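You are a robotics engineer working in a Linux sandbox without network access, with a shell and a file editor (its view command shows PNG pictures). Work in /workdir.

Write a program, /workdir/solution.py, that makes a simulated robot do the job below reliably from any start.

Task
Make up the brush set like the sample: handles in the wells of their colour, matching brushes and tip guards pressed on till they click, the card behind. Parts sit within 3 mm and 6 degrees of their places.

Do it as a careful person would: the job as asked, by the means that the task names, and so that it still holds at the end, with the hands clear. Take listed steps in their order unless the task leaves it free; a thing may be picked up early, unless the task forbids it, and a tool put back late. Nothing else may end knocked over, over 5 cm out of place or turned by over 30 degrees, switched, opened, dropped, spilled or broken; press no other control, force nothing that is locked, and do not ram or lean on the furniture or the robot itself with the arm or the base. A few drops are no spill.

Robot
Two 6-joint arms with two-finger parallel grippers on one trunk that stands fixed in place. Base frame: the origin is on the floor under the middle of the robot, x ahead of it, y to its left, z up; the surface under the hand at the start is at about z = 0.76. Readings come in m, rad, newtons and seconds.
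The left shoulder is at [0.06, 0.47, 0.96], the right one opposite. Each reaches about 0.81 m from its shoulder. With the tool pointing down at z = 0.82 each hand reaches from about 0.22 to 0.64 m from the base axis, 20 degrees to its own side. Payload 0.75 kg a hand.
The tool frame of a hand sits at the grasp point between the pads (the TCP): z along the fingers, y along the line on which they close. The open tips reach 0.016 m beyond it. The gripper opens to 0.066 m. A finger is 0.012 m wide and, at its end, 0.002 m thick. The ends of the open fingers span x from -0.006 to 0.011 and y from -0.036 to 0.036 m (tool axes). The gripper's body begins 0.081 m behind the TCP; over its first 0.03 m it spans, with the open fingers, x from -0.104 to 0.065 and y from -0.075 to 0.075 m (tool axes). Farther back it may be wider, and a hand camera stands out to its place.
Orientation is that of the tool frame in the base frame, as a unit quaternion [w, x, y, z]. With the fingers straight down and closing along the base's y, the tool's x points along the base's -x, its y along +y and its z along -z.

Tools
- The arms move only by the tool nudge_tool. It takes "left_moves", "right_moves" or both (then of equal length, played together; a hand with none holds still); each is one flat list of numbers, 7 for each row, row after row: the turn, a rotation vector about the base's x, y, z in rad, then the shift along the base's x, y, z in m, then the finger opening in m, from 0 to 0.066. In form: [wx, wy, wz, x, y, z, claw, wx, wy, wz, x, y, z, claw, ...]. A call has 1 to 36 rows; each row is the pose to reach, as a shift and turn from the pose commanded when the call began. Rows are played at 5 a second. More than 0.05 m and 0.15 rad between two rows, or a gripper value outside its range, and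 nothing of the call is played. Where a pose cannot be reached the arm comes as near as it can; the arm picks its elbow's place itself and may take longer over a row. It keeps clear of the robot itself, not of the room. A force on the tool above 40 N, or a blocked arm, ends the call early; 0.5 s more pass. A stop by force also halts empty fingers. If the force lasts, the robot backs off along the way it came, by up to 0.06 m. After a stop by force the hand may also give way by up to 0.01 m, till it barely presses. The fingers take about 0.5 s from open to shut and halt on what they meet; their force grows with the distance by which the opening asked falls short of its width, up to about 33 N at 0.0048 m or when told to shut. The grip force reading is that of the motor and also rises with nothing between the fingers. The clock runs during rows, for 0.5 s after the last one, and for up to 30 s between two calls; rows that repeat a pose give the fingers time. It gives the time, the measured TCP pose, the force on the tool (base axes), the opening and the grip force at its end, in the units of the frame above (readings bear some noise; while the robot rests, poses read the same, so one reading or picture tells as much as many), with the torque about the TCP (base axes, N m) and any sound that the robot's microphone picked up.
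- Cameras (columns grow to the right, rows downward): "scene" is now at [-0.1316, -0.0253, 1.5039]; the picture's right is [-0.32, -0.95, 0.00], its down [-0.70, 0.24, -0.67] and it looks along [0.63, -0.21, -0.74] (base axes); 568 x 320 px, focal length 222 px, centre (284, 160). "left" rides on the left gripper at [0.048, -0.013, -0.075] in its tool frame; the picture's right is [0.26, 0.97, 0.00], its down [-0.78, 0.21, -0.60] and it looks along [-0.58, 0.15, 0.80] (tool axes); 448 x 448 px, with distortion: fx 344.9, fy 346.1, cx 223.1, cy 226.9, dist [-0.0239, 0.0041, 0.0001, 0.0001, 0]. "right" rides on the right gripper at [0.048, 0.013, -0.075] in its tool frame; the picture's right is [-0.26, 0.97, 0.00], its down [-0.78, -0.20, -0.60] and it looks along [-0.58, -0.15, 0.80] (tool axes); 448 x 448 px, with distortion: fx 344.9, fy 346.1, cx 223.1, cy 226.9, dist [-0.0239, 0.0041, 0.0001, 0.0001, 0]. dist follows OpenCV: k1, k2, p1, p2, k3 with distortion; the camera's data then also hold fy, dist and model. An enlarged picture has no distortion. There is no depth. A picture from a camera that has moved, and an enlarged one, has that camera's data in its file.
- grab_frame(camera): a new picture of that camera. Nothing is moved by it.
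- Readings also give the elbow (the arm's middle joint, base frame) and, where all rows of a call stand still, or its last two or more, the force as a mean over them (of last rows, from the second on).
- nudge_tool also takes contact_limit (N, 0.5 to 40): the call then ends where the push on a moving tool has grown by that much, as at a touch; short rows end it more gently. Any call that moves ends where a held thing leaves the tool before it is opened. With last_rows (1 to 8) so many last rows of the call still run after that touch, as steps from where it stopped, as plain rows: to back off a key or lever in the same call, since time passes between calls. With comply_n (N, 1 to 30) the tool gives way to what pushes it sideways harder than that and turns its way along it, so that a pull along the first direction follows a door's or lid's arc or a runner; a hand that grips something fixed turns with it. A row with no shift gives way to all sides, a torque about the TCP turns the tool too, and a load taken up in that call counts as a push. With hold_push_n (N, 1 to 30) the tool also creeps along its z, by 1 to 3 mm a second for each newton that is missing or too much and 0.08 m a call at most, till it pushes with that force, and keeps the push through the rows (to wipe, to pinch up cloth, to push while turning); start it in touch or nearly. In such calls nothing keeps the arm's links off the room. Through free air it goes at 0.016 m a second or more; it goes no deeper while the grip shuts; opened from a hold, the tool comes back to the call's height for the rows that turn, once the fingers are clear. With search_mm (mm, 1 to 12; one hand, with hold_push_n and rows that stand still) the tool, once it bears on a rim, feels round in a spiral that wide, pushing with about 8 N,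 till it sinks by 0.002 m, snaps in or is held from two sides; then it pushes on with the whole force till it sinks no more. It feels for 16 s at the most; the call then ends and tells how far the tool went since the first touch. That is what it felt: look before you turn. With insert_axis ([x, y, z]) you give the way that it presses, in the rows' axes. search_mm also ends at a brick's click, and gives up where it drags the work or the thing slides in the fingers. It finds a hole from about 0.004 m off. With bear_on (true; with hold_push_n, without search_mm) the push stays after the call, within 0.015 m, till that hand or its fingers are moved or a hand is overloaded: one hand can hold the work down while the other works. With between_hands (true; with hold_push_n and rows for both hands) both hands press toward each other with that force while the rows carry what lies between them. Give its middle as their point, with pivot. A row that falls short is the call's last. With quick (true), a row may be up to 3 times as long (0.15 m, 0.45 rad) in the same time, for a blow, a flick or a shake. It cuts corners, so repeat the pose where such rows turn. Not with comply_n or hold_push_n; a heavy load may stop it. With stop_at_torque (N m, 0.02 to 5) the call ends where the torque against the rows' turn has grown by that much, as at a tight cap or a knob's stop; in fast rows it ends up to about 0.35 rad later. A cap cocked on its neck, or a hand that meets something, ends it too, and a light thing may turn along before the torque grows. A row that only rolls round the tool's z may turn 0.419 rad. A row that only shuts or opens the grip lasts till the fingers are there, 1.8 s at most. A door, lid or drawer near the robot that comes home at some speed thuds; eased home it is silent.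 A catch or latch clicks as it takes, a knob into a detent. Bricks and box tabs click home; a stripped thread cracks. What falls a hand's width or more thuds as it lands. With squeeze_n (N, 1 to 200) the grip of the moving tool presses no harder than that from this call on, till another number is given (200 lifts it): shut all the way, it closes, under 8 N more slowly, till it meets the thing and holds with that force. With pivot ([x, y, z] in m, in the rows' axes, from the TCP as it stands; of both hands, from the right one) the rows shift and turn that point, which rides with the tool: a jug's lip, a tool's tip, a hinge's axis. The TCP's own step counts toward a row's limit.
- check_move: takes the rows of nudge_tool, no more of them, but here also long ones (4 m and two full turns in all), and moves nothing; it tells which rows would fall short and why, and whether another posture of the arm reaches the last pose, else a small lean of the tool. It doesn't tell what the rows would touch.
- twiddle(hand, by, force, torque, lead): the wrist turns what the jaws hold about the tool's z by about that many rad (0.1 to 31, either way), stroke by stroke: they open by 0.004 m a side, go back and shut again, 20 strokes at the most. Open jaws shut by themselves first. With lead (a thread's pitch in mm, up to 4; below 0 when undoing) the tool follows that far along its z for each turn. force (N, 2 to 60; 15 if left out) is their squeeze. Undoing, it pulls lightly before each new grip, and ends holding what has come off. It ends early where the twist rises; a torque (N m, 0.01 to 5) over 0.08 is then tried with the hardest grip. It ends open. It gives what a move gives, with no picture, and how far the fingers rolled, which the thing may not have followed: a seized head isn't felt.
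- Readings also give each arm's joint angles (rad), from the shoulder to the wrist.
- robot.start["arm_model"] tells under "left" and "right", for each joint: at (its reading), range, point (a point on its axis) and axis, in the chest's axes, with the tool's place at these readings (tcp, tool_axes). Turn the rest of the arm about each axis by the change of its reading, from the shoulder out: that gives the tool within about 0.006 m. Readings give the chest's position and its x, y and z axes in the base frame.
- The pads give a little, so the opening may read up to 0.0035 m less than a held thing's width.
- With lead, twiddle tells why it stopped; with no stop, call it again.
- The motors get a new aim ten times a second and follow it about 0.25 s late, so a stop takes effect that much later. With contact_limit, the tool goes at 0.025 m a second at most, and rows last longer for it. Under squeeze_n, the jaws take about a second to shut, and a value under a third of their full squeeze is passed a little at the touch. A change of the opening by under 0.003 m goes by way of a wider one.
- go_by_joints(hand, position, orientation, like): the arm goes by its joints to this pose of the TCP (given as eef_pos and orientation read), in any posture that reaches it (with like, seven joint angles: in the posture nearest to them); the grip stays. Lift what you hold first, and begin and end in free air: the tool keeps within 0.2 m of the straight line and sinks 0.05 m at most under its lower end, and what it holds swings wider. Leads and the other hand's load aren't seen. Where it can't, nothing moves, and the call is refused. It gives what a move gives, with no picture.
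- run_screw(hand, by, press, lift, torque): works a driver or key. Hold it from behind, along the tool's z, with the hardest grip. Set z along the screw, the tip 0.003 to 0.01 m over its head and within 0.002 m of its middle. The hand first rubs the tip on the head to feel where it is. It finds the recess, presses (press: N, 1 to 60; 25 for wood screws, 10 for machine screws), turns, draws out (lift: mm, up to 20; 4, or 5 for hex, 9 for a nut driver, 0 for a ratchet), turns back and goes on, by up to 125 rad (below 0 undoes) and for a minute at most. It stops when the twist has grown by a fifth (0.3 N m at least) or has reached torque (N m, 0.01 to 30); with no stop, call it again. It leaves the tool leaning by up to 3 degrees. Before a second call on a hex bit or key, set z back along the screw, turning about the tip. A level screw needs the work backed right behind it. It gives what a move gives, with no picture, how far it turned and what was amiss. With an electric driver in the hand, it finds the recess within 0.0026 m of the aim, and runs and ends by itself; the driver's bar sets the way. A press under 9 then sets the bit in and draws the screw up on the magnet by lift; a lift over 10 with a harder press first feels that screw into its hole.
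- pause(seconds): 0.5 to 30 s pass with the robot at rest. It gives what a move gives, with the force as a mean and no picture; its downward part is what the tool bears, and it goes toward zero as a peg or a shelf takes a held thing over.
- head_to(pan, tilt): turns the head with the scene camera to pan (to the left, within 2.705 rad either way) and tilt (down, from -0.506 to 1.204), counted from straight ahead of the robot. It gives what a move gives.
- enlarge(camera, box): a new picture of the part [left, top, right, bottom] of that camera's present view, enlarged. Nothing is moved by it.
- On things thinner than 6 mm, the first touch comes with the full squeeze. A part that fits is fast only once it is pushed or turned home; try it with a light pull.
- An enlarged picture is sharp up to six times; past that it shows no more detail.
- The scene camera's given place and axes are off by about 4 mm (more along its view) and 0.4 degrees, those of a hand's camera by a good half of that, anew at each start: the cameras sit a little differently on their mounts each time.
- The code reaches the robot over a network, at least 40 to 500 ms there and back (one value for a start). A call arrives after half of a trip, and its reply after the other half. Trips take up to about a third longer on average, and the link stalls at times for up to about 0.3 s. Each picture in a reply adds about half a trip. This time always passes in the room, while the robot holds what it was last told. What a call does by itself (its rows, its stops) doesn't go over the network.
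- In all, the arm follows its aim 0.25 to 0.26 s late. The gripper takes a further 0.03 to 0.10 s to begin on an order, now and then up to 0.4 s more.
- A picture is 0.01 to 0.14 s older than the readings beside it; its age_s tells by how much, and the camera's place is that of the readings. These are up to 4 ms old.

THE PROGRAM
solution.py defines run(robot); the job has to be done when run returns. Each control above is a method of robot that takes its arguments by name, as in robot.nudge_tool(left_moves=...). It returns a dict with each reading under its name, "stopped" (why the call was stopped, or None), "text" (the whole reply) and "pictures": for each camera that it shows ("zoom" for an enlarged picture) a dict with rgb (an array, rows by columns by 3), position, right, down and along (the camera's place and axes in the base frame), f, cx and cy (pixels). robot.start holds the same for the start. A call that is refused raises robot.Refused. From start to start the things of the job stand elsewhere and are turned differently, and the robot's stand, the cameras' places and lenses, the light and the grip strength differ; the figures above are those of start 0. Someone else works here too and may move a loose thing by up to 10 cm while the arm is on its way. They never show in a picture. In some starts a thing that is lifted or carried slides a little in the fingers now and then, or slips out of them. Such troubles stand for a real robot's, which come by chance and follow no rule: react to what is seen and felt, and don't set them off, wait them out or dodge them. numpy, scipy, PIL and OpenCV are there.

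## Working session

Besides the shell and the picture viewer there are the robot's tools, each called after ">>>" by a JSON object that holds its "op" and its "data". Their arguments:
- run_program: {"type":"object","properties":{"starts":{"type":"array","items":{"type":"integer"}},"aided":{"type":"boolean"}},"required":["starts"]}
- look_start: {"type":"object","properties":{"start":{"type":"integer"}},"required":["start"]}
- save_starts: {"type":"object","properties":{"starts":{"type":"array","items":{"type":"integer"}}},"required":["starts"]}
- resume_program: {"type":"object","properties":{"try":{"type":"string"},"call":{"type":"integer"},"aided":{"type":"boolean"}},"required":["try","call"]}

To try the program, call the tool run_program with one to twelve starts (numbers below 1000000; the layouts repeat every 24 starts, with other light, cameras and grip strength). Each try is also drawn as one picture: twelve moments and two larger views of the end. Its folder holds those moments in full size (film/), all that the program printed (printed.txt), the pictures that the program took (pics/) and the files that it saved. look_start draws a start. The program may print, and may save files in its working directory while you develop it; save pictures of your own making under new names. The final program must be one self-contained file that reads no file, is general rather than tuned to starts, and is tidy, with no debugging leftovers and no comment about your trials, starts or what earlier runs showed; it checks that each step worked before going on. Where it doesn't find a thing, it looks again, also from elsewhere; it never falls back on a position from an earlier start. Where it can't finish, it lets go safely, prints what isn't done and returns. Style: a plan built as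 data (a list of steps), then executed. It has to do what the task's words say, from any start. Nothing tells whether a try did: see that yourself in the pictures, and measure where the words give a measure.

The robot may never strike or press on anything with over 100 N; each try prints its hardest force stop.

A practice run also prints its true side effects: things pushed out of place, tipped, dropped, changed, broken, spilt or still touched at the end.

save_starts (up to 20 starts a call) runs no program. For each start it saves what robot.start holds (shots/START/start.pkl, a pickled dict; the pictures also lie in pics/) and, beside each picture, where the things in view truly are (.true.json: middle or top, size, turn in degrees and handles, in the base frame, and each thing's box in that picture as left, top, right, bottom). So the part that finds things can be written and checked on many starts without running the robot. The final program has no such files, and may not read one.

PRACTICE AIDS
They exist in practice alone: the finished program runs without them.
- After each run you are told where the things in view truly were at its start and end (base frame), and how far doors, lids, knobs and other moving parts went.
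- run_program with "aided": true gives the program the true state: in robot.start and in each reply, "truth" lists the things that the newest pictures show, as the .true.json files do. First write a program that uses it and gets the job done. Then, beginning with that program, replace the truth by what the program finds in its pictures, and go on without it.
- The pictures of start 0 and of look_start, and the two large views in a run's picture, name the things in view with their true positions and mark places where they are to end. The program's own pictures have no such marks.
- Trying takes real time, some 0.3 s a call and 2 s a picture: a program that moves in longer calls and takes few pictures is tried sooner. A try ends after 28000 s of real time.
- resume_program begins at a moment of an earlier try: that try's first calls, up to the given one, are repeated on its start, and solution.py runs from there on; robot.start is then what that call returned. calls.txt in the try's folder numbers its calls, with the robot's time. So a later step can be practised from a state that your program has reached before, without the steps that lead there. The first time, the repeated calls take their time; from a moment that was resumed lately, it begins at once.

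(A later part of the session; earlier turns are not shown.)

```bash
cd /workdir; cat src/g_cell.py src/h_find.py
```

```text
# ---------------------------------------------------------------- seeing and moving

PARK = np.array([-0.55, -0.55, 1.85, 0.0, 1.55, 0.0])
SIGHT_LINE = unit([-0.37, 0.0, 0.93])      # in the tool frame, a way that the camera sees freely

# Looks at the stand for calibration: choices of heading and of tilt, and the distance.
VIEWS = (((0, 15, -15), (5, 15, 25), 0.3), ((-45, -35, -25, -15), (25, 15, 35), 0.28),
         ((50, 35, 20, 10), (25, 15, 35), 0.28), ((10, -10, 25), (45, 35), 0.27),
         ((0, 20, -20), (30, 40), 0.35), ((30, -30), (30, 45), 0.35))
VIEWS_NEEDED = {"right": 4, "left": 4}


def cost_of(option):
    return option[0]


def reach(arm, pose, near):
    q = arm.posture_near(pose, near)
    if q is None:
        raise Setback(f"out of the {arm.side} arm's reach")
    return q


def near_finger(arm, eye):
    return min(finger_bodies(arm.pose, arm.width), key=lambda body: norm(body.mean(0) - eye))


def upright_spread(across, height, lean):
    return np.diag(np.array([across, across, height, lean, lean, lean]) ** 2)


def axis_onto(tool, held, goal):
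    """The tool pose that puts a held round thing on a goal pose, turning it no more than needed."""
    axes = turn(turn_between((tool @ held)[:3, 2], goal[:3, 2])) @ tool[:3, :3]
    return frame(axes, goal[:3, 3] - axes @ held[:3, 3])


Seen = namedtuple("Seen", "pose spread share")


class Cell:
    """What is known of the work place, and the means to look and to move in it."""

    def __init__(self, robot):
        self.link = Link(robot)
        self.arms = {side: Arm(self.link, side) for side in ("right", "left")}
        self.parts = {(kind, colour): Part(kind, colour) for kind in OUTLINES for colour in COLOURS}
        self.card = self.parts["card", None] = Card()
        self.stand = None
        self.sockets = []
        self.clutter = None          # how far ahead the bench's other things begin
        self.calibrated = False
        self.at_work = None          # the part that is being worked on
        self.scene_error = np.zeros(6)
        self.scene_pose = None

    def note(self, *what):
        pass

    def state(self, arm, label):
        pass

    def drawn(self, pic, pose, borders, label):
        pass

    # -- pictures

    def eye(self, camera):
        """A camera's present view without its pixels, to tell where things would show."""
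        pose = self.scene_pose if camera == "scene" else self.arms[camera].pose @ self.arms[camera].mount
        return Picture(self.link.start["pictures"][camera], pose)

    def picture(self, camera, around=None, most=4.0):
        """A new picture, enlarged around the given points if there are any."""
        if around is None:
            data = self.link.call("grab_frame", camera=camera)["pictures"][camera]
        else:
            eye = self.eye(camera)
            pixels = np.clip(eye.project(around), 0, eye.size)
            size = eye.size * np.clip((np.ptp(pixels, axis=0) / eye.size).max(), 1 / most, 1)
            corner = np.clip((pixels.min(0) + pixels.max(0) - size) / 2, 0, eye.size - size)
            area = [int(v) for v in np.r_[corner, corner + size]]
            data = self.link.call("enlarge", camera=camera, box=area)["pictures"]["zoom"]
        if camera == "scene":
            self.scene_pose = given_pose(data) @ twisted(np.eye(4), self.scene_error)
            return Picture(data, self.scene_pose)
        arm = self.arms[camera]
        pic = Picture(data, arm.correction(arm.read_joints, arm.offsets) @ given_pose(data)
                      @ twisted(np.eye(4), arm.mount_error))
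        return pic.behind(finger_bodies(arm.pose, arm.width))

    def pose_of(self, part):
        return next((a.pose @ a.held[1] for a in self.arms.values() if a.held and a.held[0] is part),
                    part.pose)

    def screened(self, pic, target, seen=()):
        """The picture with the parts, but for those to be seen, marked where they hide a point."""
        eye, bodies = pic.pose[:3, 3], []
        for part in self.parts.values():
            if part not in seen and part.pose is not None:
                bodies += [body for body in part.bodies(self.pose_of(part))
                           if norm(body.mean(0) - eye) < norm(target - eye) + 0.005]
        return pic.behind(bodies)

    def fit(self, pic, part, pose, spread, above=0.0, hiding=()):
        """Fits a part to a picture; returns None if it does not show there."""
        own = [other for other in self.parts.values() if other.colour == part.colour
               and (other.fitted or other.kind == part.kind)]
        pic = self.screened(pic, carry(pose, UP * part.outlines[0][-1, 0]), own)
        lined = line_up(pic, pose, spread, part.colour, part.hulls(pic, pose, above), hiding)
        pic = pic.behind([carry(lined @ inverse(pose), body) for body in hiding])
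        pose, information, share = fit_edges(pic, lined, spread, part.borders(above))
        self.drawn(pic, pose, part.borders(above), f"{part.name} {share:.2f}")
        return Seen(pose, np.linalg.inv(np.linalg.inv(spread) + information), share) if share > 0.4 else None

    def sight(self, arm, part, doubt, pic=None):
        """Measures a part that is not in the hand; doubt adds to what is unsure about it."""
        pic = pic or self.picture(arm.side, part.surround(part.pose, 0.02), 2.5)
        found = self.fit(pic, part, part.pose, part.spread + doubt, part.sunk)
        if not found:
            raise Setback(f"the {part.name} is not where it was")
        self.note("sight", part.name, found.pose[:3, 3], twist_to(part.pose, found.pose) / UNITS, found.share)
        part.pose, part.spread = found.pose, found.spread
        return found.share

    def holder(self):
        return next((arm for arm in self.arms.values() if arm.held), None)

    def grips(self, arm, part):
        return abs(arm.width - 2 * part.radius + MM) < min(2.5 * MM, 0.9 * part.radius)

    def check_grip(self, arm, part):
        if not self.grips(arm, part):
            raise Setback(f"the {part.name} is not in the hand")

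    def sight_held(self, arm, pic=None):
        """Measures how a part sits between the fingers."""
        part, held = arm.held
        self.check_grip(arm, part)
        pose = arm.pose @ held
        pic = pic or self.picture(arm.side, part.surround(pose, 0.015), 2.5)
        pivot, best = arm.pose @ level(PAD_MIDDLE, 0, 0.008), None
        for slack, swings in ((1, [0]), (4, [0, -12, 12]), (4, [-25, 25, -40, 40])):
            loose = np.array([0.5 * slack, 1, 0.5 * slack, 1, 2 * slack, 1]) * UNITS
            fits = []
            for swing in swings:
                swung = pivot @ frame(about(1, swing * DEG)) @ inverse(pivot) @ pose
                lever = np.eye(6)
                lever[:3, 3:] = -np.cross(np.eye(3), (swung - pivot)[:3, 3])
                lever = lever @ np.kron(np.eye(2), pivot[:3, :3])
                slide = np.r_[swung[:3, 2], 0, 0, 0] * 2 * slack * MM
                fits.append(self.fit(pic, part, swung, lever @ np.diag(loose ** 2) @ lever.T + np.outer(slide, slide)))
            best = max(filter(None, fits + [best]), key=lambda seen: seen.share + 0.15 * (seen is best), default=None)
            if best and best.share > 0.6:
                break
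        if not best:
            raise Setback(f"cannot see how the {part.name} sits in the hand")
        arm.held = part, inverse(arm.pose) @ best.pose
        self.note("held", part.name, twist_to(held, arm.held[1]) / UNITS, arm.width, best.share)

    def fit_stand(self, pic):
        """The stand's pose as a picture shows it."""
        rings = ring_borders([colour for colour in COLOURS if not self.parts["handle", colour].fitted])
        pic = self.screened(pic, self.stand[:3, 3] - UP * 0.1)
        pose, _, share = fit_edges(pic, self.stand, upright_spread(3 * MM, MM, 0.4 * DEG), rings, 5 * MM)
        self.drawn(pic, pose, rings, f"stand {share:.2f}")
        self.note("stand", twist_to(self.stand, pose) / UNITS, share)
        if share < 0.35:
            raise Setback("the stand is not where it was")
        return pose

    def fit_set(self, pic, pose):
        """The stand's pose, more roughly, by its rings and by the handles in them."""
        filled = [colour for colour in COLOURS if self.parts["handle", colour].fitted]
        rings = ring_borders([colour for colour in COLOURS if colour not in filled])
        stems = [(self.stem(colour), level(*WELLS[colour] - UP * WELL_DEPTH)) for colour in filled]

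        def borders(pic, pose):
            return rings(pic, pose) + [(colour, carry(seat, a), carry(seat, b)) for stem, seat in stems for
                                       colour, a, b in stem.borders(WELL_DEPTH + 6 * MM)(pic, pose @ seat)]

        found, _, share = fit_edges(pic, pose, upright_spread(3 * MM, 1.5 * MM, 0.7 * DEG), borders, 6 * MM)
        self.drawn(pic, found, borders, f"set {share:.2f}")
        self.note("set", twist_to(pose, found) / UNITS, share)
        if share < 0.25:
            raise Setback("the stand is not where it was")
        return found

    def stem(self, colour):
        """What shows in one colour of a handle and of the brush on it."""
        return Part("handle", colour, STEM[:1 + self.parts["brush", colour].fitted])

    def move_stand(self, pose):
        for part in self.parts.values():
            if part.fitted:
                part.pose = pose @ inverse(self.stand) @ part.pose
        self.stand = pose

    # -- moving

    def other(self, arm):
        return next(a for a in self.arms.values() if a is not arm)

    def solids(self, arm, without=(), floor=BOARD, other_at=None):
        """What an arm has to keep clear of, with the other arm as it is or in a given posture."""
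        other = self.other(arm)
        elbow, wrist, tool = other.chain(other.joints if other_at is None else other_at)
        out = [box(np.eye(4), (-1, -2, 0), (2, 2, floor)),
               box(np.eye(4), (-0.4, -0.58, 0), (0.2, 0.58, 0.83)),
               (level(*arm.shoulder), (0, 0, 0.04), 0.07),
               rod(elbow, wrist, 0.06), rod(wrist, tool[:3, 3], 0.1)] + self.sockets
        if self.clutter is not None:
            out.append(box(np.eye(4), (self.clutter, -2, 0), (2, 2, 1.0)))
        if self.stand is not None:
            out.append(box(self.stand, (-0.1, -0.022, -0.036), (0.1, 0.044, 0)))
        held = [a.held[0] for a in self.arms.values() if a.held]
        for part in self.parts.values():
            if part.pose is not None and part not in held and part not in without:
                out += part.solids(part.pose)
        return out

    def load(self, arm):
        """Spheres that fill what an arm holds, in its tool frame."""
        spheres = arm.held[0].spheres() if arm.held else np.zeros((0, 4))
        return np.c_[carry(arm.held[1], spheres[:, :3]), spheres[:, 3]] if arm.held else spheres

    def travel(self, arm, goal, opening=None, margin=0.018):
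        """Takes an arm to a posture by a way that is clear."""
        if not arm.synced:
            arm.jump(arm.joints)
        arm.trim, arm.push = np.zeros((2, 6))
        opening = arm.opening if opening is None else opening
        way = route(arm, arm.target, goal, self.solids(arm), max(opening, arm.width), self.load(arm), margin)
        if way is None:
            raise Setback(f"no clear way for the {arm.side} arm")
        arm.opening = opening
        arm.follow(way, 0.7 if arm.held else 1.0)

    def park(self, arm):
        if norm(arm.target - PARK) > 0.2:
            self.travel(arm, PARK)

    def viewpoints(self, arm, target, distance, headings, tilts, other_at=None):
        """Rated postures, the best first, in which the hand's camera sees a point from that far."""
        outward = np.arctan2(*(target - arm.shoulder)[1::-1])
        tools = []
        for heading in headings:
            for tilt in tilts:
                axes = tool_axes(outward + heading * DEG, tilt * DEG)
                tools.append(frame(axes, target - axes @ (SIGHT_LINE * distance + arm.mount[:3, 3])))
        solids = self.solids(arm, other_at=other_at)
        return [(cost, q) for cost, _, q in stances(arm, tools, solids, FULL_OPEN, 0.02, 0.02)]

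    # -- calibration

    def calibrate_arms(self):
        """Looks at the stand from several sides, to learn where hands and cameras truly are."""
        pic = self.picture("scene", carry(self.stand, circle(0.11, (0, 0, 0), 8)), 6)
        found = find_empty_stand(pic)
        sightings = [sighting("scene", None, pic, *found)] if found else []
        for side, arm in self.arms.items():
            wanted = len(sightings) + VIEWS_NEEDED[side]
            for headings, tilts, distance in VIEWS:
                for _, q in self.viewpoints(arm, self.stand[:3, 3], distance + (side == "left") * 0.04,
                                            np.multiply(headings, arm.sign), tilts)[:len(sightings) < wanted]:
                    self.travel(arm, q, FULL_OPEN, 0.035)
                    pic = self.picture(side)
                    found = find_empty_stand(pic)
                    if found:
                        self.drawn(pic, found[0], ring_borders(), "stand")
                        sightings.append(sighting(side, arm.read_joints, pic, *found))
                        self.learn(sightings)
            self.park(arm)
            if len(sightings) < wanted - 1:
                raise Setback(f"the {side} hand cannot see the stand")
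        self.calibrated, self.sockets = True, []

    def learn(self, sightings):
        errors, stand, misfit = calibrate(self.arms, sightings)
        self.note("view", sightings[-1][0], misfit, errors["right"][:6] / DEG, errors["left"][:6] / DEG)
        if misfit > 7:
            raise Setback("the stand has moved between two looks")
        self.stand, self.scene_error = stand, errors["scene"]
        for side, arm in self.arms.items():
            arm.target = arm.target + errors[side][:6] - arm.offsets
            arm.offsets, arm.mount_error = errors[side][:6], errors[side][6:]


# ---------------------------------------------------------------- finding things

BENCH_LOW, BENCH_HIGH = np.array([0.22, -0.7]), np.array([0.58, 0.4])      # where the hands can work
SOCKET = {"handle": (0.013, 0.015), "brush": (0.015, 0.01), "card": (0.014, None)}      # depth, outer radius


def on_bench(point, margin=0.0):
    return bool(np.all((point[:2] > BENCH_LOW - margin) & (point[:2] < BENCH_HIGH + margin)))


def upright(pose):
    return pose[2, 2] > 0.9


def grid(low, high, step, z):
    xs, ys = (np.arange(a, b, step) for a, b in zip(low, high))
    return np.stack(np.meshgrid(xs, ys, [z], indexing="ij"), -1)[:, :, 0]


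def colour_share(pic, colour, points):
    """The share of some points, along the last axis but one, that show a colour."""
    pixels = np.round(pic.project(points)).astype(int)
    inside = np.clip(pixels, 0, pic.size - 1)
    return (pic.mask(colour)[inside[..., 1], inside[..., 0]] & np.all(inside == pixels, -1)).mean(-1)


def find_stand(pic, filled):
    """The pose at which rings, and handles in the filled wells, show best; with a score up to 4."""
    step, votes = 3 * MM, {}
    shown = pic.at_height([(0, 0), pic.size * (0, 1), pic.size * (1, 0), pic.size], STAND_TOP)[:, :2]
    places = grid(np.maximum(shown.min(0), BENCH_LOW) - 0.075, np.minimum(shown.max(0), BENCH_HIGH - 0.02) + 0.075,
                  step, STAND_TOP)
    for colour in COLOURS:
        marks = circle(0.014, (0, 0, 0), 12)
        if colour in filled:
            marks = np.vstack([marks, np.linspace(UP * 0.005, UP * 0.05, 12)])
        vote = colour_share(pic, colour, places[:, :, None] + marks)
        vote -= colour_share(pic, colour, places[:, :, None] + circle(0.023, (0, 0, 0), 12))
        votes[colour] = cv2.GaussianBlur(vote, (0, 0), 0.7)
    edge, best = int(0.075 / step), (0.0, None)
    for yaw in np.arange(0, 360, 2) * DEG:
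        total = sum(np.roll(votes[colour], -np.round(about(2, yaw) @ WELLS[colour] / step)[:2].astype(int), (0, 1))
                    for colour in COLOURS)[edge:-edge, edge:-edge]
        if total.max() > best[0]:
            best = total.max(), level(*places[edge:-edge, edge:-edge].reshape(-1, 3)[total.argmax()], yaw)
    return best


class Patch:
    """A patch of one colour in a picture."""

    def __init__(self, pic, outline):
        self.pic, margin = pic, int(np.ptp(outline, axis=0).max())
        self.corner = np.maximum(outline.min(0) - margin, 0)
        far = outline.max(0) + margin
        self.free = pic.covered[self.corner[1]:far[1], self.corner[0]:far[0]] == 0
        self.shape = cv2.fillPoly(np.zeros(self.free.shape, np.uint8), [outline - self.corner], 1)
        self.middle = np.argwhere(self.shape).mean(0)[::-1] + self.corner

    def match(self, pose, silhouette):
        """Slides a pose, on the level, till its silhouette lies on the patch. Gives the overlap and the pose."""
        centre = np.vstack([points for points, _ in silhouette(pose)]).mean(0)
        aim = self.middle
        for _ in range(2):
            there = carry(pose, centre)
            pose = shifted(pose, self.pic.at_height(aim, there[2]) - there)
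            drawn = np.zeros_like(self.shape)
            for _, pixels in silhouette(pose):
                cv2.fillConvexPoly(drawn, np.int32((pixels - self.corner) * 16), 1, shift=4)
            drawn *= self.free
            if not drawn.any():
                return 0.0, pose
            aim = aim + self.middle - np.argwhere(drawn).mean(0)[::-1] - self.corner
        return (drawn & self.shape).sum() / (drawn | self.shape).sum(), pose


def patches(pic, colour, least, most):
    """The patches of a colour on the bench whose area lies between two sizes in square mm."""
    mask = cv2.morphologyEx(np.uint8(pic.mask(colour) & (pic.covered == 0)), cv2.MORPH_CLOSE, np.ones((3, 3)))
    for contour in cv2.findContours(mask, cv2.RETR_EXTERNAL, cv2.CHAIN_APPROX_NONE)[0]:
        outline = contour[:, 0]
        place = pic.at_height(outline.mean(0), BOARD + (0.1 if colour is None else 0.02))
        if (least < cv2.contourArea(contour) / (pic.scale(place) * MM) ** 2 < most and on_bench(place, 0.03)
                and outline.min() > 0 and np.all(outline.max(0) < pic.size - 1)):
            yield Patch(pic, outline)


def bristly(pic, part, pose):
    """How much of the place where a brush has its bristles is grey and rough, from 0 to 1."""
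    radius = 0.5 * BRISTLE_RADIUS[part.colour] * MM
    points = carry(pose, np.vstack([circle(radius, (0, 0, z), 6) for z in np.linspace(0.063, 0.124, 12)]))
    steps = np.stack(np.meshgrid(*[np.arange(-2, 3)] * 2), -1).reshape(-1, 2)
    rgb = pic.sample(pic.project(points)[:, None] + steps * max(1, MM * pic.scale(points[0])))
    light, mean = rgb.mean(-1), rgb.mean(1)
    rough = light.std(1) / (light.mean(1) + 10) > 0.035
    return float((rough & (np.ptp(mean, axis=1) < 0.25 * mean.max(1))).mean())


def groove(pic, pose):
    """How dark the line is that a handle has near its top."""
    facing = np.arctan2(*carry(inverse(pose), pic.pose[:3, 3])[1::-1]) + np.linspace(-0.7, 0.7, 15)
    points = [[(0.01 * np.cos(a), 0.01 * np.sin(a), z) for a in facing] for z in np.linspace(0.056, 0.064, 41)]
    light = pic.sample(pic.project(carry(pose, points))).mean((1, 2))
    return float(1 - light.min() / np.median(light))


def lying(part, yaw):
    """A part that lies on the board with its top toward yaw; bristles prop a brush up."""
    pitch = (BRISTLE_RADIUS[part.colour] - 4) / 2 * DEG if part.kind == "brush" else 0.0
    return frame(about(2, yaw) @ about(1, np.pi / 2 - pitch), (0, 0, BOARD + part.radius - 0.015 * pitch))


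def explain(patch, part):
    """The way that a part would best rest to show as a patch: (score, pose, what a socket hides)."""
    def rated(pose, sunk, bonus):
        overlap, pose = patch.match(pose, lambda at: part.hulls(patch.pic, at, sunk))
        if part.kind == "brush":
            overlap += min(bristly(patch.pic, part, pose), 0.8) - 0.7
        return overlap + bonus - (not on_bench(pose[:3, 3])), pose, sunk

    depths = {"handle": (SOCKET["handle"][0], 0.0), "brush": (SOCKET["brush"][0],), "guard": (0.0,)}[part.kind]
    found = [rated(level(0, 0, BOARD), sunk, 0.06) for sunk in depths]
    best = 0.0
    for turns in (np.arange(0, 360, 15), (-5, 0, 5), (-2, 0, 2)):
        best, down = max(((yaw, rated(lying(part, yaw), 0.0, 0.0)) for yaw in best + np.array(turns) * DEG),
                         key=lambda tried: tried[1][0])
    return max(found + [down], key=lambda way: way[0])


def seen_spread(pic, part, pose):
    """How unsure a pose is that comes from a patch: it may rest on the table as well as on a board."""
    ray = unit(pose[:3, 3] - pic.pose[:3, 3])
    spread = spread_of(2 * MM, (0.7 if upright(pose) else 7) * DEG)
    spread[:3, :3] += np.outer(ray, ray) * (7 * MM) ** 2
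    lever = np.eye(6)
    lever[:3, 3:] = np.cross(np.eye(3), pose[:3, 2] * part.drums[0][1] / 2)
    return lever @ spread @ lever.T


def find_card(pic, card):
    """The pose of the nearest card that stands on a board with its band showing, or None."""
    band, found = card.corners(card.BAND), []

    def silhouette(pose):
        pixels = pic.project(carry(pose, band)).astype(np.float32)
        return [(band, cv2.convexHull(pixels)[:, 0])]

    for patch in patches(pic, None, 1200, 8000):
        facing = np.arctan2(*pic.rays(patch.middle)[1::-1]) - np.pi / 2
        overlap, pose = max((patch.match(level(0, 0, BOARD, facing + yaw * DEG), silhouette)
                             for yaw in range(-70, 71, 2)), key=lambda tried: tried[0])
        if overlap > 0.5 and on_bench(pose[:3, 3]):
            found.append(pose)
    return min(found, key=lambda pose: pose[0, 3], default=None)


def bare_spots(pic, low, high):
    """Places within an area round which a picture shows nothing but a plain surface."""
    places = grid(low - 0.022, high + 0.022, 2 * MM, BOARD)
    pixels = pic.project(places)
    view = cv2.GaussianBlur(np.log(pic.sample(pixels) + 12), (0, 0), 1.0)
    slope = np.sqrt(sum((cv2.Sobel(view, cv2.CV_32F, *order) / 8) ** 2 for order in ((1, 0), (0, 1))).sum(-1))
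    light = view.mean(-1)
    odd = (slope > 0.05) | (light < np.percentile(light, 70) - 0.45) | ~pic.shows(pixels.reshape(-1, 2)).reshape(light.shape)
    room = cv2.distanceTransform(np.pad(np.uint8(~odd), 1), cv2.DIST_L2, 5)[1:-1, 1:-1] * 2 * MM
    return places[room > 0.02], room[room > 0.02]
```

```bash
cd /workdir; cat src/i_survey.py
```

```text
# ---------------------------------------------------------------- knowing where things are

HEAD = {"pan": -0.2, "tilt": 0.95}
TILES = [np.array([(x, y, z) for x, z in ((0.24, TABLE), (0.56, TABLE + 0.13)) for y in (left, left - 0.38)])
         for left in (0.36, 0.04, -0.3)]
SHARED_AREA = np.array([0.32, -0.1]), np.array([0.46, 0.12])       # where both hands reach

# What a part goes on, the height of that one's mouth, and how deep it goes.
SEATS = {"handle": (None, 0.0, WELL_DEPTH), "brush": ("handle", 0.08, 0.014),
         "guard": ("brush", 0.134, 0.008), "card": (None, 0.0, SLOT_DEPTH)}
HIDDEN_WHEN_FITTED = {"handle": WELL_DEPTH + 2 * MM, "brush": 0.014, "guard": 0.0, "card": SLOT_DEPTH + LEDGE}


class Survey(Cell):

    def __init__(self, robot):
        super().__init__(robot)
        self.spots = []

    def base(self, part):
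        return self.parts.get((SEATS[part.kind][0], part.colour))

    def mouth(self, part):
        """Where the lower end of a part enters what it goes on."""
        if part.kind == "card":
            return self.stand @ level(0, SLOT_Y, -LEDGE)
        if part.kind == "handle":
            return self.stand @ level(*WELLS[part.colour])
        return self.base(part).pose @ level(0, 0, SEATS[part.kind][1])

    def seat(self, part):
        return self.mouth(part) @ level(0, 0, -SEATS[part.kind][2])

    def near_seat(self, part, pose, within):
        return (pose is not None and (self.base(part) is None or self.base(part).fitted)
                and norm(pose[:3, 3] - self.seat(part)[:3, 3]) < within)

    def loose(self, kinds=tuple(OUTLINES)):
        held = [arm.held[0] for arm in self.arms.values() if arm.held]
        return [p for p in self.parts.values() if p.kind in kinds and not p.fitted and p not in held]

    def survey(self):
        """Parks the hands, looks over the bench and brings all places up to date."""
        if self.scene_pose is None:
            for arm in self.arms.values():
                arm.jump(PARK)
            self.link.call("head_to", **HEAD)
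            self.picture("scene")
        for arm in self.arms.values():
            self.park(arm)
        tiles = [self.picture("scene", corners, 6) for corners in TILES]
        self.locate_stand(tiles)
        if self.card in self.loose(["card"]):
            self.locate_card(tiles)
        missing = [part for part in self.loose() if not self.left_on_seat(part, tiles)]
        for part in missing:
            part.pose = None
        self.locate_parts(tiles, missing)
        self.note_fixtures()
        self.find_spots(tiles[0])
        for pic in tiles:
            self.drawn(self.screened(pic, pic.pose[:3, 3] + 10), None, None, "tile")

    def locate_stand(self, tiles):
        filled = [colour for colour in COLOURS if self.parts["handle", colour].fitted]
        score, pose = max((find_stand(pic, filled) for pic in tiles), key=lambda found: found[0])
        self.note("stand score", score)
        if score < 1.0:
            raise Setback("the stand is not to be seen")
        if self.calibrated and norm(twist_to(self.stand, pose) / UNITS) < 6:
            pose = self.stand
        pic = self.picture("scene", carry(pose, [*circle(0.11, (0, 0, 0), 8), UP * 0.22]), 6)
        seen = self.fit_set(pic, pose)
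        seen = level(*pic.at_height(pic.project(seen[:3, 3]), STAND_TOP), yaw_of(seen))
        if not self.calibrated or norm(twist_to(self.stand, seen) / UNITS) > 2.5:
            self.move_stand(seen)
        for part in self.parts.values():
            if part.fitted and part.colour and (self.base(part) and not self.base(part).fitted
                                                or self.shows_on_seat(pic, part) < 0.35):
                print(f"the {part.name} is not in its place")
                part.fitted = False

    def shows_on_seat(self, pic, part):
        """How well a part shows in its place, from 0 to 1; a half where other things hide that."""
        seat = self.seat(part)
        low, high = {"handle": (0.045, 0.075), "brush": (0.018, 0.03), "guard": (0.005, 0.012)}[part.kind]
        marks = carry(seat, np.linspace(UP * low, UP * high, 8))
        own = [other for other in self.parts.values() if other.colour == part.colour]
        if self.screened(pic, marks.mean(0), own).shows(pic.project(marks)).mean() < 0.8:
            return 0.5
        share = colour_share(pic, part.colour, grid((-0.004,) * 2, (0.005,) * 2, MM, 0)[:, :, None] + marks).max()
        return min(share, 0.2 + bristly(pic, part, seat)) if part.kind == "brush" else share

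    def left_on_seat(self, part, tiles):
        """Whether a part that was last seen over its place is now found sitting there."""
        if not self.calibrated or not self.near_seat(part, part.pose, 0.06):
            return False
        if self.shows_on_seat(self.picture("scene", part.surround(self.seat(part), 0.12), 6), part) < 0.7:
            return False
        part.pose, part.spread = self.seat(part), upright_spread(MM, 2 * MM, DEG)
        part.sunk, part.fitted, part.doubtful = HIDDEN_WHEN_FITTED[part.kind], part.kind == "handle", False
        return True

    def locate_card(self, pics):
        found = [pose for pose in (find_card(pic, self.card) for pic in pics) if pose is not None]
        if found and not self.near_seat(self.card, self.card.pose, 0.01):
            self.card.pose, self.card.sunk = min(found, key=lambda pose: pose[0, 3]), SOCKET["card"][0]

    def without_known(self, pic, sought):
        """The picture with all that is known to be there, and has a colour, marked as covered."""
        bodies = [carry(self.stand, circle(RING_OUTER + 4 * MM, well, 12)) for well in WELLS.values()]
        for part in self.parts.values():
            if part not in sought and part.pose is not None:
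                pose = self.pose_of(part)
                bodies.append(carry(pose, part.corners(0.06)) if part is self.card else part.surround(pose, 3 * MM))
        return pic.behind(bodies)

    def locate_parts(self, pics, sought, around=None):
        """Looks for parts in pictures, the bigger ones first; all over the bench or around a point."""
        pics = [self.without_known(pic, sought) for pic in pics]
        for colour in {part.colour for part in sought}:
            seen = [patch for pic in pics for patch in patches(pic, colour, 40, 2600)]
            for part in (part for part in sought if part.colour == colour):
                ways = [(*explain(patch, part), patch.pic) for patch in seen]
                ways = [way for way in ways if way[0] > 0.45
                        and all(norm(part.middle(way[1]) - place) > 0.012 for place in part.not_at)
                        and (around is None or norm(part.middle(way[1]) - around) < 0.04)]
                if ways:
                    score, part.pose, part.sunk, pic = max(ways, key=lambda way: way[0])
                    part.spread = seen_spread(pic, part, part.pose)
                    part.doubtful = not upright(part.pose) or part.troubles > 0
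                    seen = [patch for patch in seen
                            if norm(patch.pic.project(part.middle(part.pose)) - patch.middle)
                            > 0.012 * patch.pic.scale(part.pose[:3, 3])]
                    self.note("found", part.name, part.pose[:3, 3], upright(part.pose), part.sunk, score)

    def note_fixtures(self):
        """Notes the sockets that parts stand in, and how far back the work reaches."""
        standing = [part for part in self.loose() if part.pose is not None]
        self.sockets = [socket for socket in self.sockets
                        if all(norm((socket[0] - part.pose)[:2, 3]) > 0.02 for part in standing)]
        self.sockets += [(level(*part.pose[:2, 3], BOARD), (0, 0, part.sunk), SOCKET[part.kind][1])
                         for part in standing if part.sunk and part.pose[2, 3] < STAND_TOP]
        depths = [part.pose[0, 3] + 0.09 for part in standing] + [self.stand[0, 3] + 0.13, self.clutter or 0]
        self.clutter = max(depths + [self.card.pose[0, 3] + 0.125] * (self.card.pose is not None))

    def find_spots(self, pic):
        """Some bare places, apart from each other, where one hand can leave a part for the other."""
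        places, room = bare_spots(pic, *SHARED_AREA)
        things = [s for s in self.solids(self.arms["right"])[1:] if s[0][2, 3] < STAND_TOP + 0.1]
        gap = gaps(things, places[:, None] + UP * 0.01, 0)
        far = np.max([np.linalg.norm((places - arm.shoulder)[:, :2], axis=1) for arm in self.arms.values()], 0)
        cost = far + 2 * np.maximum(0.05 - gap, 0) + 3 * np.maximum(0.028 - room, 0)
        self.spots = []
        for place in places[[i for i in np.argsort(cost) if gap[i] > 0.018]]:
            if len(self.spots) < 5 and all(norm(place - spot) > 0.035 for spot in self.spots):
                self.spots.append(place)
        self.note("spots", *self.spots)

    def clear_views(self, arm, part, distance):
        """Rated postures from which a hand's camera sees a part, each with the way that it looks."""
        middle, eye, out = part.middle(part.pose), self.eye(arm.side), []
        marks = part.surround(part.pose, 2 * MM)
        for cost, q in self.viewpoints(arm, middle, distance, range(-80, 81, 20), (0, 15, 30)):
            tool = arm.forward(q)
            eye.pose = tool @ arm.mount
            view = self.screened(eye.behind(finger_bodies(tool, FULL_OPEN)), middle, [part])
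            out.append((0.2 * cost - 4 * view.shows(view.project(marks), 10).mean(), unit(middle - eye.pose[:3, 3]), q))
        return out

    def inspect(self, part):
        """Looks at a part from close by and from two sides, to tell how it rests."""
        options = [(arm, self.clear_views(arm, part, 0.19)) for arm in self.arms.values()]
        arm, views = min(options, key=lambda option: min((view[0] for view in option[1]), default=99))
        if not views:
            raise Setback(f"no hand can look at the {part.name}")
        self.park(self.other(arm))
        _, first, q = min(views, key=lambda view: view[0] + 2 * view[1][2] + abs(view[1] @ part.pose[:3, 2]))
        self.travel(arm, q, FULL_OPEN)
        middle = part.middle(part.pose)
        pic = self.picture(arm.side, middle + circle(0.1 if part.kind == "brush" else 0.06, (0, 0, 0), 8), 2)
        part.pose = None
        self.locate_parts([pic], [part], middle)
        if part.pose is None:
            part.not_at.append(middle)
            raise Setback(f"the {part.name} is not where it seemed to be")
        self.tell_ends(pic, part)
        self.travel(arm, min(views, key=lambda view: view[0] + 6 * max(view[1] @ first, 0.75))[2])
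        self.sight(arm, part, upright_spread(MM, MM, DEG))
        part.doubtful = False

    def tell_ends(self, pic, part):
        """Fits a part to a picture; if it lies, either way round."""
        poses = [part.pose]
        if not upright(part.pose) and part.kind != "brush":
            poses.append(part.pose @ level(0, 0, part.drums[0][1]) @ frame(about(1, np.pi)))
        fits = [self.fit(pic, part, pose, seen_spread(pic, part, pose), part.sunk) for pose in poses]
        if not any(fits):
            raise Setback(f"cannot tell how the {part.name} rests")
        part.pose, part.spread, _ = max(filter(None, fits), key=lambda seen: groove(pic, seen.pose)
                                        if part.kind == "handle" else seen.share)

    def search(self, parts):
        """Looks for parts that the head's camera does not see with the hands' cameras."""
        for side, y in (("right", self.stand[1, 3]), ("left", self.stand[1, 3] + 0.1), ("right", -0.42),
                        ("left", 0.2), ("right", -0.58)):
            arm = self.arms[side]
            for x in (0.46, 0.34):
                for _, q in self.viewpoints(arm, np.array([x, y, BOARD]), 0.36, (0, -20, 20), (0, 10, 20, 30))[:1]:
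                    self.park(self.other(arm))
                    self.travel(arm, q, FULL_OPEN, 0.03)
                    self.locate_parts([self.picture(side)], parts)
                    if any(part.pose is not None for part in parts):
                        return
        raise Setback(f"the {parts[0].name} is not to be found")
```

```bash
cd /workdir; cat src/j_job.py
```

```text
# ---------------------------------------------------------------- handles, brushes and guards

# Grips, the best first: the height on the part, how far beyond the TCP the pads take it, the angle
# between fingers and axis, and a cost. The last ones, with the very tips, suit a part that lies.
GRIPS = {
    "handle": ((68, 4, 15, 0), (68, 4, 25, 0.2), (68, 4, 5, 0.2), (68, 4, 35, 1), (68, 4, 45, 2.5),
               (66, 9.5, 60, 4), (64, 8.5, 75, 5)),
    "brush": ((28, 7, 60, 0), (28, 7, 52, 0.5), (28, 7, 68, 0.7),
              (26, 10, 62, 1.5), (25, 11.7, 68, 2.5), (25, 11.2, 78, 3.5)),
    "guard": ((11, 10, 30, 0), (11, 10, 20, 0.2), (11, 10, 40, 0.4), (11, 10, 50, 1.5), (11, 10, 65, 3),
              (9, 12.7, 68, 4), (9, 11.7, 82, 5)),
}
ENTRY = {"handle": 0.006, "brush": 0.0055, "guard": 0.004}      # so deep, a part is past the rim
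PRESSES = {"handle": (4,), "brush": (5, 9, 13, 17), "guard": (3, 6, 10)}
BEARING_ERROR = 0.35 * MM
HEADINGS = np.arange(-180, 180, 10) * DEG
BACK, RISE = 0.055, 0.035
DETOUR = 4.0          # the cost of setting a part down and taking it anew

Carry = namedtuple("Carry", "cost arm part posture spot")


class Fitter(Survey):

    # -- choosing a way

    def stances_for(self, arm, part, pose, held):
        """Rated postures that have the part, held that way, at a pose, in any turn about its axis."""
        tools = [pose @ level(0, 0, 0, heading) @ inverse(held) for heading in HEADINGS]
        floor = min(pose[2, 3] if upright(pose) else part.middle(pose)[2] - part.radius, BOARD) - MM
        solids = self.solids(arm, [part, self.near_seat(part, pose, 0.02) and self.base(part)], floor, PARK)
        found = stances(arm, tools, solids, 2 * part.radius + 0.016, BACK, RISE)
        near = arm.target if arm.held else np.array([0, 0, 0, 0, 0.5, 0])
        return sorted(((cost + 0.25 * norm((q - near)[3:]), index, q) for cost, index, q in found),
                      key=lambda stance: stance[0])

    def carry_for(self, arm, part, start, goal, limit):
        """The easiest way for an arm to bring a part from one pose to another, if it costs under limit."""
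        best = Carry(limit, None, part, None, None)
        for height, depth, tilt, cost in GRIPS[part.kind]:
            if cost < best.cost and (upright(start) or tilt > 50):
                axes = tool_axes(0, tilt * DEG)
                held = inverse(frame(axes, UP * height * MM - axes @ (PAD_MIDDLE, 0, depth * MM)))
                for taking, _, q in self.stances_for(arm, part, start, held)[:1]:
                    for leaving, _, _ in self.stances_for(arm, part, goal, held)[:1]:
                        if cost + taking + leaving < best.cost:
                            best = Carry(cost + taking + leaving, arm, part, q, None)
        return best

    def choose(self, parts):
        """The easiest way to fit one of some parts, at once or by way of a bare spot; or None."""
        best = Carry(40.0, None, None, None, None)
        for part in parts:
            for arm in self.arms.values():
                best = min(best, self.carry_for(arm, part, part.pose, self.seat(part), best.cost), key=cost_of)
        for spot in self.spots:
            for part in parts:
                if part.kind != "brush" and best.cost > DETOUR + 2.5 and norm((part.pose[:3, 3] - spot)[:2]) > 0.03:
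                    first, second = (min((self.carry_for(arm, part, start, goal, best.cost - DETOUR)
                                          for arm in self.arms.values()), key=cost_of) for start, goal in
                                     ((part.pose, level(*spot)), (level(*spot), self.seat(part))))
                    best = min(best, first._replace(cost=first.cost + second.cost + DETOUR, spot=spot), key=cost_of)
        self.note("plan", best.arm and best.part.name, best.arm and best.arm.side, best.cost, best.posture, best.spot)
        return best if best.arm else None

    # -- taking and leaving

    def rest_on_floor(self, part):
        """Uses that a loose, upright part stands either on a board or on the table."""
        floor = min((BOARD, TABLE), key=lambda z: abs(z - part.pose[2, 3]))
        if upright(part.pose) and abs(floor - part.pose[2, 3]) < 8 * MM:
            gain = part.spread[:, 2] / (part.spread[2, 2] + (1.5 * MM) ** 2)
            part.pose = twisted(part.pose, gain * (floor - part.pose[2, 3]))
            part.spread = part.spread - np.outer(gain, part.spread[2])

    def grasp(self, arm, part, q):
        tool = arm.forward(q)
        grasp, back = inverse(part.pose) @ tool, -tool[:3, 2]
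        self.travel(arm, arm.posture_near(shifted(tool, back * BACK), q), 2 * part.radius + 0.018)
        if self.sight(arm, part, upright_spread(4 * MM, MM, 0.5 * DEG)) < 0.6 and not part.troubles:
            raise Setback(f"the {part.name} does not look as it should")
        self.rest_on_floor(part)
        arm.settle(shifted(part.pose @ grasp, back * 0.014), back, 1.2 * MM, 3)
        self.sight(arm, part, upright_spread(0.5 * MM, 0.5 * MM, 0.2 * DEG))
        arm.glide(part.pose @ grasp, 0.2)
        self.state(arm, "at")
        self.shut_on(arm, part)

    def shut_on(self, arm, part):
        arm.grip(0)
        self.state(arm, "shut")
        self.check_grip(arm, part)
        arm.held, arm.taken_at, part.sunk = (part, inverse(arm.pose) @ part.pose), arm.target, 0.0

    def lift(self, arm):
        arm.glide(shifted(arm.forward(arm.target), UP * RISE), 0.3)
        self.state(arm, "up")

    def let_go(self, arm, room=0.014, back=BACK):
        part, held = arm.held
        part.pose, part.spread = arm.pose @ held, upright_spread(1.5 * MM, 2 * MM, DEG)
        arm.rest()
        arm.play([arm.target] * 2)
        arm.grip(2 * part.radius + room)
        arm.held = None
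        self.back_off(arm, -arm.forward(arm.target)[:3, 2] * back)

    def back_off(self, arm, by):
        """Moves a hand by a shift, or by as much of it as the arm can reach."""
        for share in (1, 0.6, 0.3):
            way = arm.line(arm.target, shifted(arm.forward(arm.target), by * share))
            if way:
                return arm.follow(way, 0.5)

    def set_down(self, arm, spot, q):
        """Stands the held part on a bare spot, where either hand can take it."""
        part = arm.held[0]
        tool = axis_onto(arm.forward(q), arm.held[1], level(*spot))
        self.travel(arm, reach(arm, shifted(tool, UP * 0.025), q))
        self.sight_held(arm)
        for floor in (BOARD, TABLE):
            arm.glide(axis_onto(tool, arm.held[1], level(*spot[:2], floor - 4.5 * MM)), 0.12)
            self.state(arm, "down")
            if (arm.pose @ arm.held[1])[2, 3] > floor - 2.3 * MM:
                break
        self.let_go(arm)
        self.sight(arm, part, 0)

    # -- lining a held part up with its mouth

    def stand_off(self, arm, q, points, seen):
        """A posture near q from which the hand's camera sees some points past what the hand holds."""
        (part, held), tool, eye = arm.held, arm.forward(q), self.eye(arm.side)
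        away = unit((tool[:3, 0] - tool[:3, 2]) * [1, 1, 0])
        solids, load, rated = self.solids(arm), self.load(arm), [(1.5, q)]
        for shift in [away * a + tool[:3, 1] * b + UP * c for a in (0, 0.03, 0.06, 0.1)
                      for b in (0, -0.025, 0.025, -0.045, 0.045) for c in (0, 0.04)]:
            further = arm.posture_near(shifted(tool, shift), q)
            if further is not None and clearance(arm, further, solids, arm.width, load) > 8 * MM:
                there = arm.forward(further)
                eye.pose = there @ arm.mount
                view = self.screened(eye.behind(finger_bodies(there, arm.width) + part.bodies(there @ held)),
                                     points.mean(0), [part, *seen])
                hidden = 1 - view.shows(view.project(points), 10).mean()
                rated.append((hidden + 4 * norm(shift) + 0.3 * norm(further - q), further))
        return min(rated, key=cost_of)[1]

    def sight_mouth(self, arm, doubt):
        """Looks at the held part and at what it goes on, with the same hand's camera."""
        part, pic = arm.held[0], self.picture(arm.side)
        self.sight_held(arm, pic)
        if part.kind == "handle":
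            self.move_stand(self.fit_stand(pic))
        else:
            self.sight(arm, self.base(part), upright_spread(doubt, doubt / 3, 0.1 * DEG), pic)

    def bring(self, arm, q):
        """Brings the held part over its mouth, with a look at that on the way."""
        part, tool = arm.held[0], arm.forward(q)

        def hover(gap):
            return reach(arm, axis_onto(tool, arm.held[1], shifted(self.mouth(part), UP * gap)), q)

        if part.kind != "guard":
            rim = (circle(0.02, (0, 0, 0), 12) if part.kind == "handle" else
                   np.vstack([circle(0.013, (0, 0, z), 6) for z in (-0.03, 0, 0.01)]))
            self.travel(arm, self.stand_off(arm, hover(0.02), carry(self.mouth(part), rim), [self.base(part)]))
            self.sight_mouth(arm, 2 * MM)
        self.travel(arm, hover(0.012))
        if part.kind == "brush":
            self.sight_mouth(arm, 0.4 * MM)
        else:
            self.sight_held(arm)

    def watch_post(self, arm, spread):
        """A posture in which the other hand sees a held part and its base, from a side that tells the most."""
        (part, held), watcher = arm.held, self.other(arm)
        pose, well, eye = arm.pose @ held, self.stand @ level(*WELLS[part.colour]), self.eye(watcher.side)
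        own = [p for p in self.parts.values() if p.colour == part.colour and p.fitted] + [part]
        marks = [carry(pose, np.vstack([circle(part.radius, (0, 0, z), 8) for z in (0.002, 0.012)])),
                 carry(well, np.vstack([circle(0.01, (0, 0, z), 8) for z in (0, 0.025, 0.05)]))]
        rated = []
        for cost, q in self.viewpoints(watcher, (pose[:3, 3] + well[:3, 3]) / 2 + UP * 0.01, 0.3,
                                       range(-70, 71, 10), (30, 45, 60)):
            tool = watcher.forward(q)
            eye.pose = tool @ watcher.mount
            view = eye.behind(finger_bodies(tool, FULL_OPEN) + hand_bodies(arm.pose)
                              + [near_finger(arm, eye.pose[:3, 3])])
            shown = [self.screened(view, m.mean(0), own).shows(view.project(m), 10).mean() for m in marks]
            across = unit(np.cross(UP, pose[:3, 3] - eye.pose[:3, 3]))[:2]
            after = np.linalg.inv(np.linalg.inv(spread) + np.outer(across, across) / BEARING_ERROR ** 2)
            if shown[0] > 0.35 and shown[1] > 0.6:
                rated.append((np.sqrt(np.trace(after)) / MM + 0.1 * cost + 0.03 * norm(q - watcher.target)
                              - 0.3 * sum(shown), q))
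        return min(rated, key=cost_of)[1] if rated else None

    def watch(self, arm, bias, spread):
        """Measures with the other hand's camera how far a held part is beside its base's axis.

        Returns the updated bias, which is added to the mouth's place, and its spread.
        """
        (part, held), side = arm.held, self.other(arm).side
        well, loose = level(*WELLS[part.colour]), upright_spread(3 * MM, 2 * MM, 0.7 * DEG)
        if part.kind == "handle":
            base = self.fit_stand(self.picture(side)) @ well
        else:
            handle = self.parts["handle", part.colour]
            pic = self.picture(side, carry(self.stand @ well, [(0, 0, -0.02), (0, 0, 0.09)]), 4)
            found = self.fit(pic, self.stem(part.colour), handle.pose, loose, handle.sunk)
            if not found:
                raise Setback(f"the {handle.name} is not where it was")
            base = found.pose
        pose = arm.pose @ held
        pic = self.picture(side, part.surround(pose, 0.018), 4)
        eye = pic.pose[:3, 3]
        seen = self.fit(pic, part, pose, loose, 0, [near_finger(arm, eye)])
        if not seen:
            return bias, spread
        across = unit(np.cross(base[:3, 2], base[:3, 3] - eye))
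        beside = across @ (seen.pose[:3, 3] - eye)
        surprise = across @ (pose - self.mouth(part))[:3, 3] - across[:2] @ bias - beside
        gain = spread @ across[:2] / (across[:2] @ spread @ across[:2] + BEARING_ERROR ** 2)
        self.note("watch", across[:2] * 10, "beside", beside / MM, "surprise", surprise / MM, (bias + gain * surprise) / MM)
        return bias + gain * surprise, spread - np.outer(gain, across[:2] @ spread)

    # -- putting it in

    def sunk(self, arm):
        """How far the held part has gone into its mouth."""
        part, held = arm.held
        return (self.mouth(part) - arm.pose @ held)[2, 3]

    def enter(self, arm, over):
        """Lowers the held part by steps; tells whether it goes in rather than bears on the rim."""
        kind = arm.held[0].kind
        for depth in ENTRY[kind] + np.array([0, 3, 6]) * MM:
            arm.glide(over(-depth), 0.1)
            self.state(arm, "enter")
            if self.sunk(arm) > ENTRY[kind]:
                if SEATS[kind][2] - self.sunk(arm) > 3 * MM:
                    arm.glide(over(-SEATS[kind][2]), 0.15)
                    self.state(arm, "down")
                return True
            if self.sunk(arm) < depth - 3.5 * MM and arm.reading("contact_force")[2] > 5:
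                break
        return False

    def press_home(self, arm, clicks):
        """Presses the held part down, harder and harder till it clicks."""
        part = arm.held[0]
        for force in PRESSES[part.kind]:
            if self.link.clicks == clicks:
                arm.press(force, self.seat(part)[:3, 3])
                self.state(arm, f"press {force}")
        arm.press(0, self.seat(part)[:3, 3])

    def insert(self, arm, q):
        part, watcher, tool = arm.held[0], self.other(arm), arm.forward(q)
        bias, spread = np.zeros(2), np.eye(2) * (2.5 * MM if part.kind == "guard" else 0.5 * MM) ** 2

        def over(gap):
            return axis_onto(tool, arm.held[1], shifted(self.mouth(part), np.r_[bias, gap]))

        self.bring(arm, q)
        clicks = self.link.clicks
        for attempt in range(5):
            for _ in range(3):
                post = self.watch_post(arm, spread) if np.trace(spread) > (0.9 * MM) ** 2 else None
                if post is not None:
                    self.travel(watcher, post, FULL_OPEN, 0.03)
                    bias, spread = self.watch(arm, bias, spread)
            arm.settle(over(0.004), UP, 0.8 * MM, 7)
            self.state(arm, "over")
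            try:
                if self.enter(arm, over):
                    self.press_home(arm, clicks)
            except Stopped:
                self.check_grip(arm, part)
            if self.sunk(arm) > WELL_DEPTH - 5 * MM if part.kind == "handle" else self.link.clicks > clicks:
                return self.leave_fitted(arm)
            arm.glide(over(0.014), 0.3)
            self.sight_held(arm)
            spread = spread + np.eye(2) * (0.4 * MM * (attempt + 1)) ** 2
        raise Setback(f"the {part.name} does not go in")

    def leave_fitted(self, arm):
        """Lets a part go in its place and looks whether it stays there."""
        part = arm.held[0]
        part.fitted, part.sunk = True, HIDDEN_WHEN_FITTED[part.kind]
        self.let_go(arm)
        self.sight(arm, part, 0)
        self.note("fitted", part.name, twist_to(self.seat(part), part.pose) / UNITS)
        if not self.near_seat(part, part.pose, 0.008):
            raise Setback(f"the {part.name} did not stay in its place")

    def deliver(self, arm, spot):
        """Brings the held part into its place or, if that is planned or has to be, to a bare spot."""
        part, held = arm.held
        direct = self.stances_for(arm, part, self.seat(part), held)
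        if direct and (spot is None and direct[0][0] < 25 or part.kind == "brush"):
            return self.insert(arm, direct[0][2])
        for place in ([] if spot is None else [spot]) + self.spots * (part.kind != "brush"):
            for _, _, q in self.stances_for(arm, part, level(*place), held)[:1]:
                return self.set_down(arm, place, q)
        raise Setback(f"the {arm.side} hand cannot bring the {part.name} anywhere")

    def fit_next(self, kind):
        """Does the next thing toward having all parts of a kind in their places."""
        arm, spot = self.holder(), None
        if arm is None:
            loose = self.loose([kind])
            known = [part for part in loose if part.pose is not None]
            plan = self.choose([part for part in known if not part.doubtful])
            if plan is None:
                if any(part.doubtful for part in known):
                    return self.inspect(next(part for part in known if part.doubtful))
                if len(known) < len(loose):
                    return self.search([part for part in loose if part.pose is None])
                known[0].troubles += 1
                raise Setback(f"no hand can get at the {known[0].name}")
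            arm, spot, self.at_work = plan.arm, plan.spot, plan.part
            self.park(self.other(arm))
            self.grasp(arm, plan.part, plan.posture)
            if kind != "handle" and self.near_seat(plan.part, plan.part.pose, 0.005):
                self.press_home(arm, self.link.clicks)
                return self.leave_fitted(arm)
            self.lift(arm)
        self.sight_held(arm)
        self.deliver(arm, spot)
```

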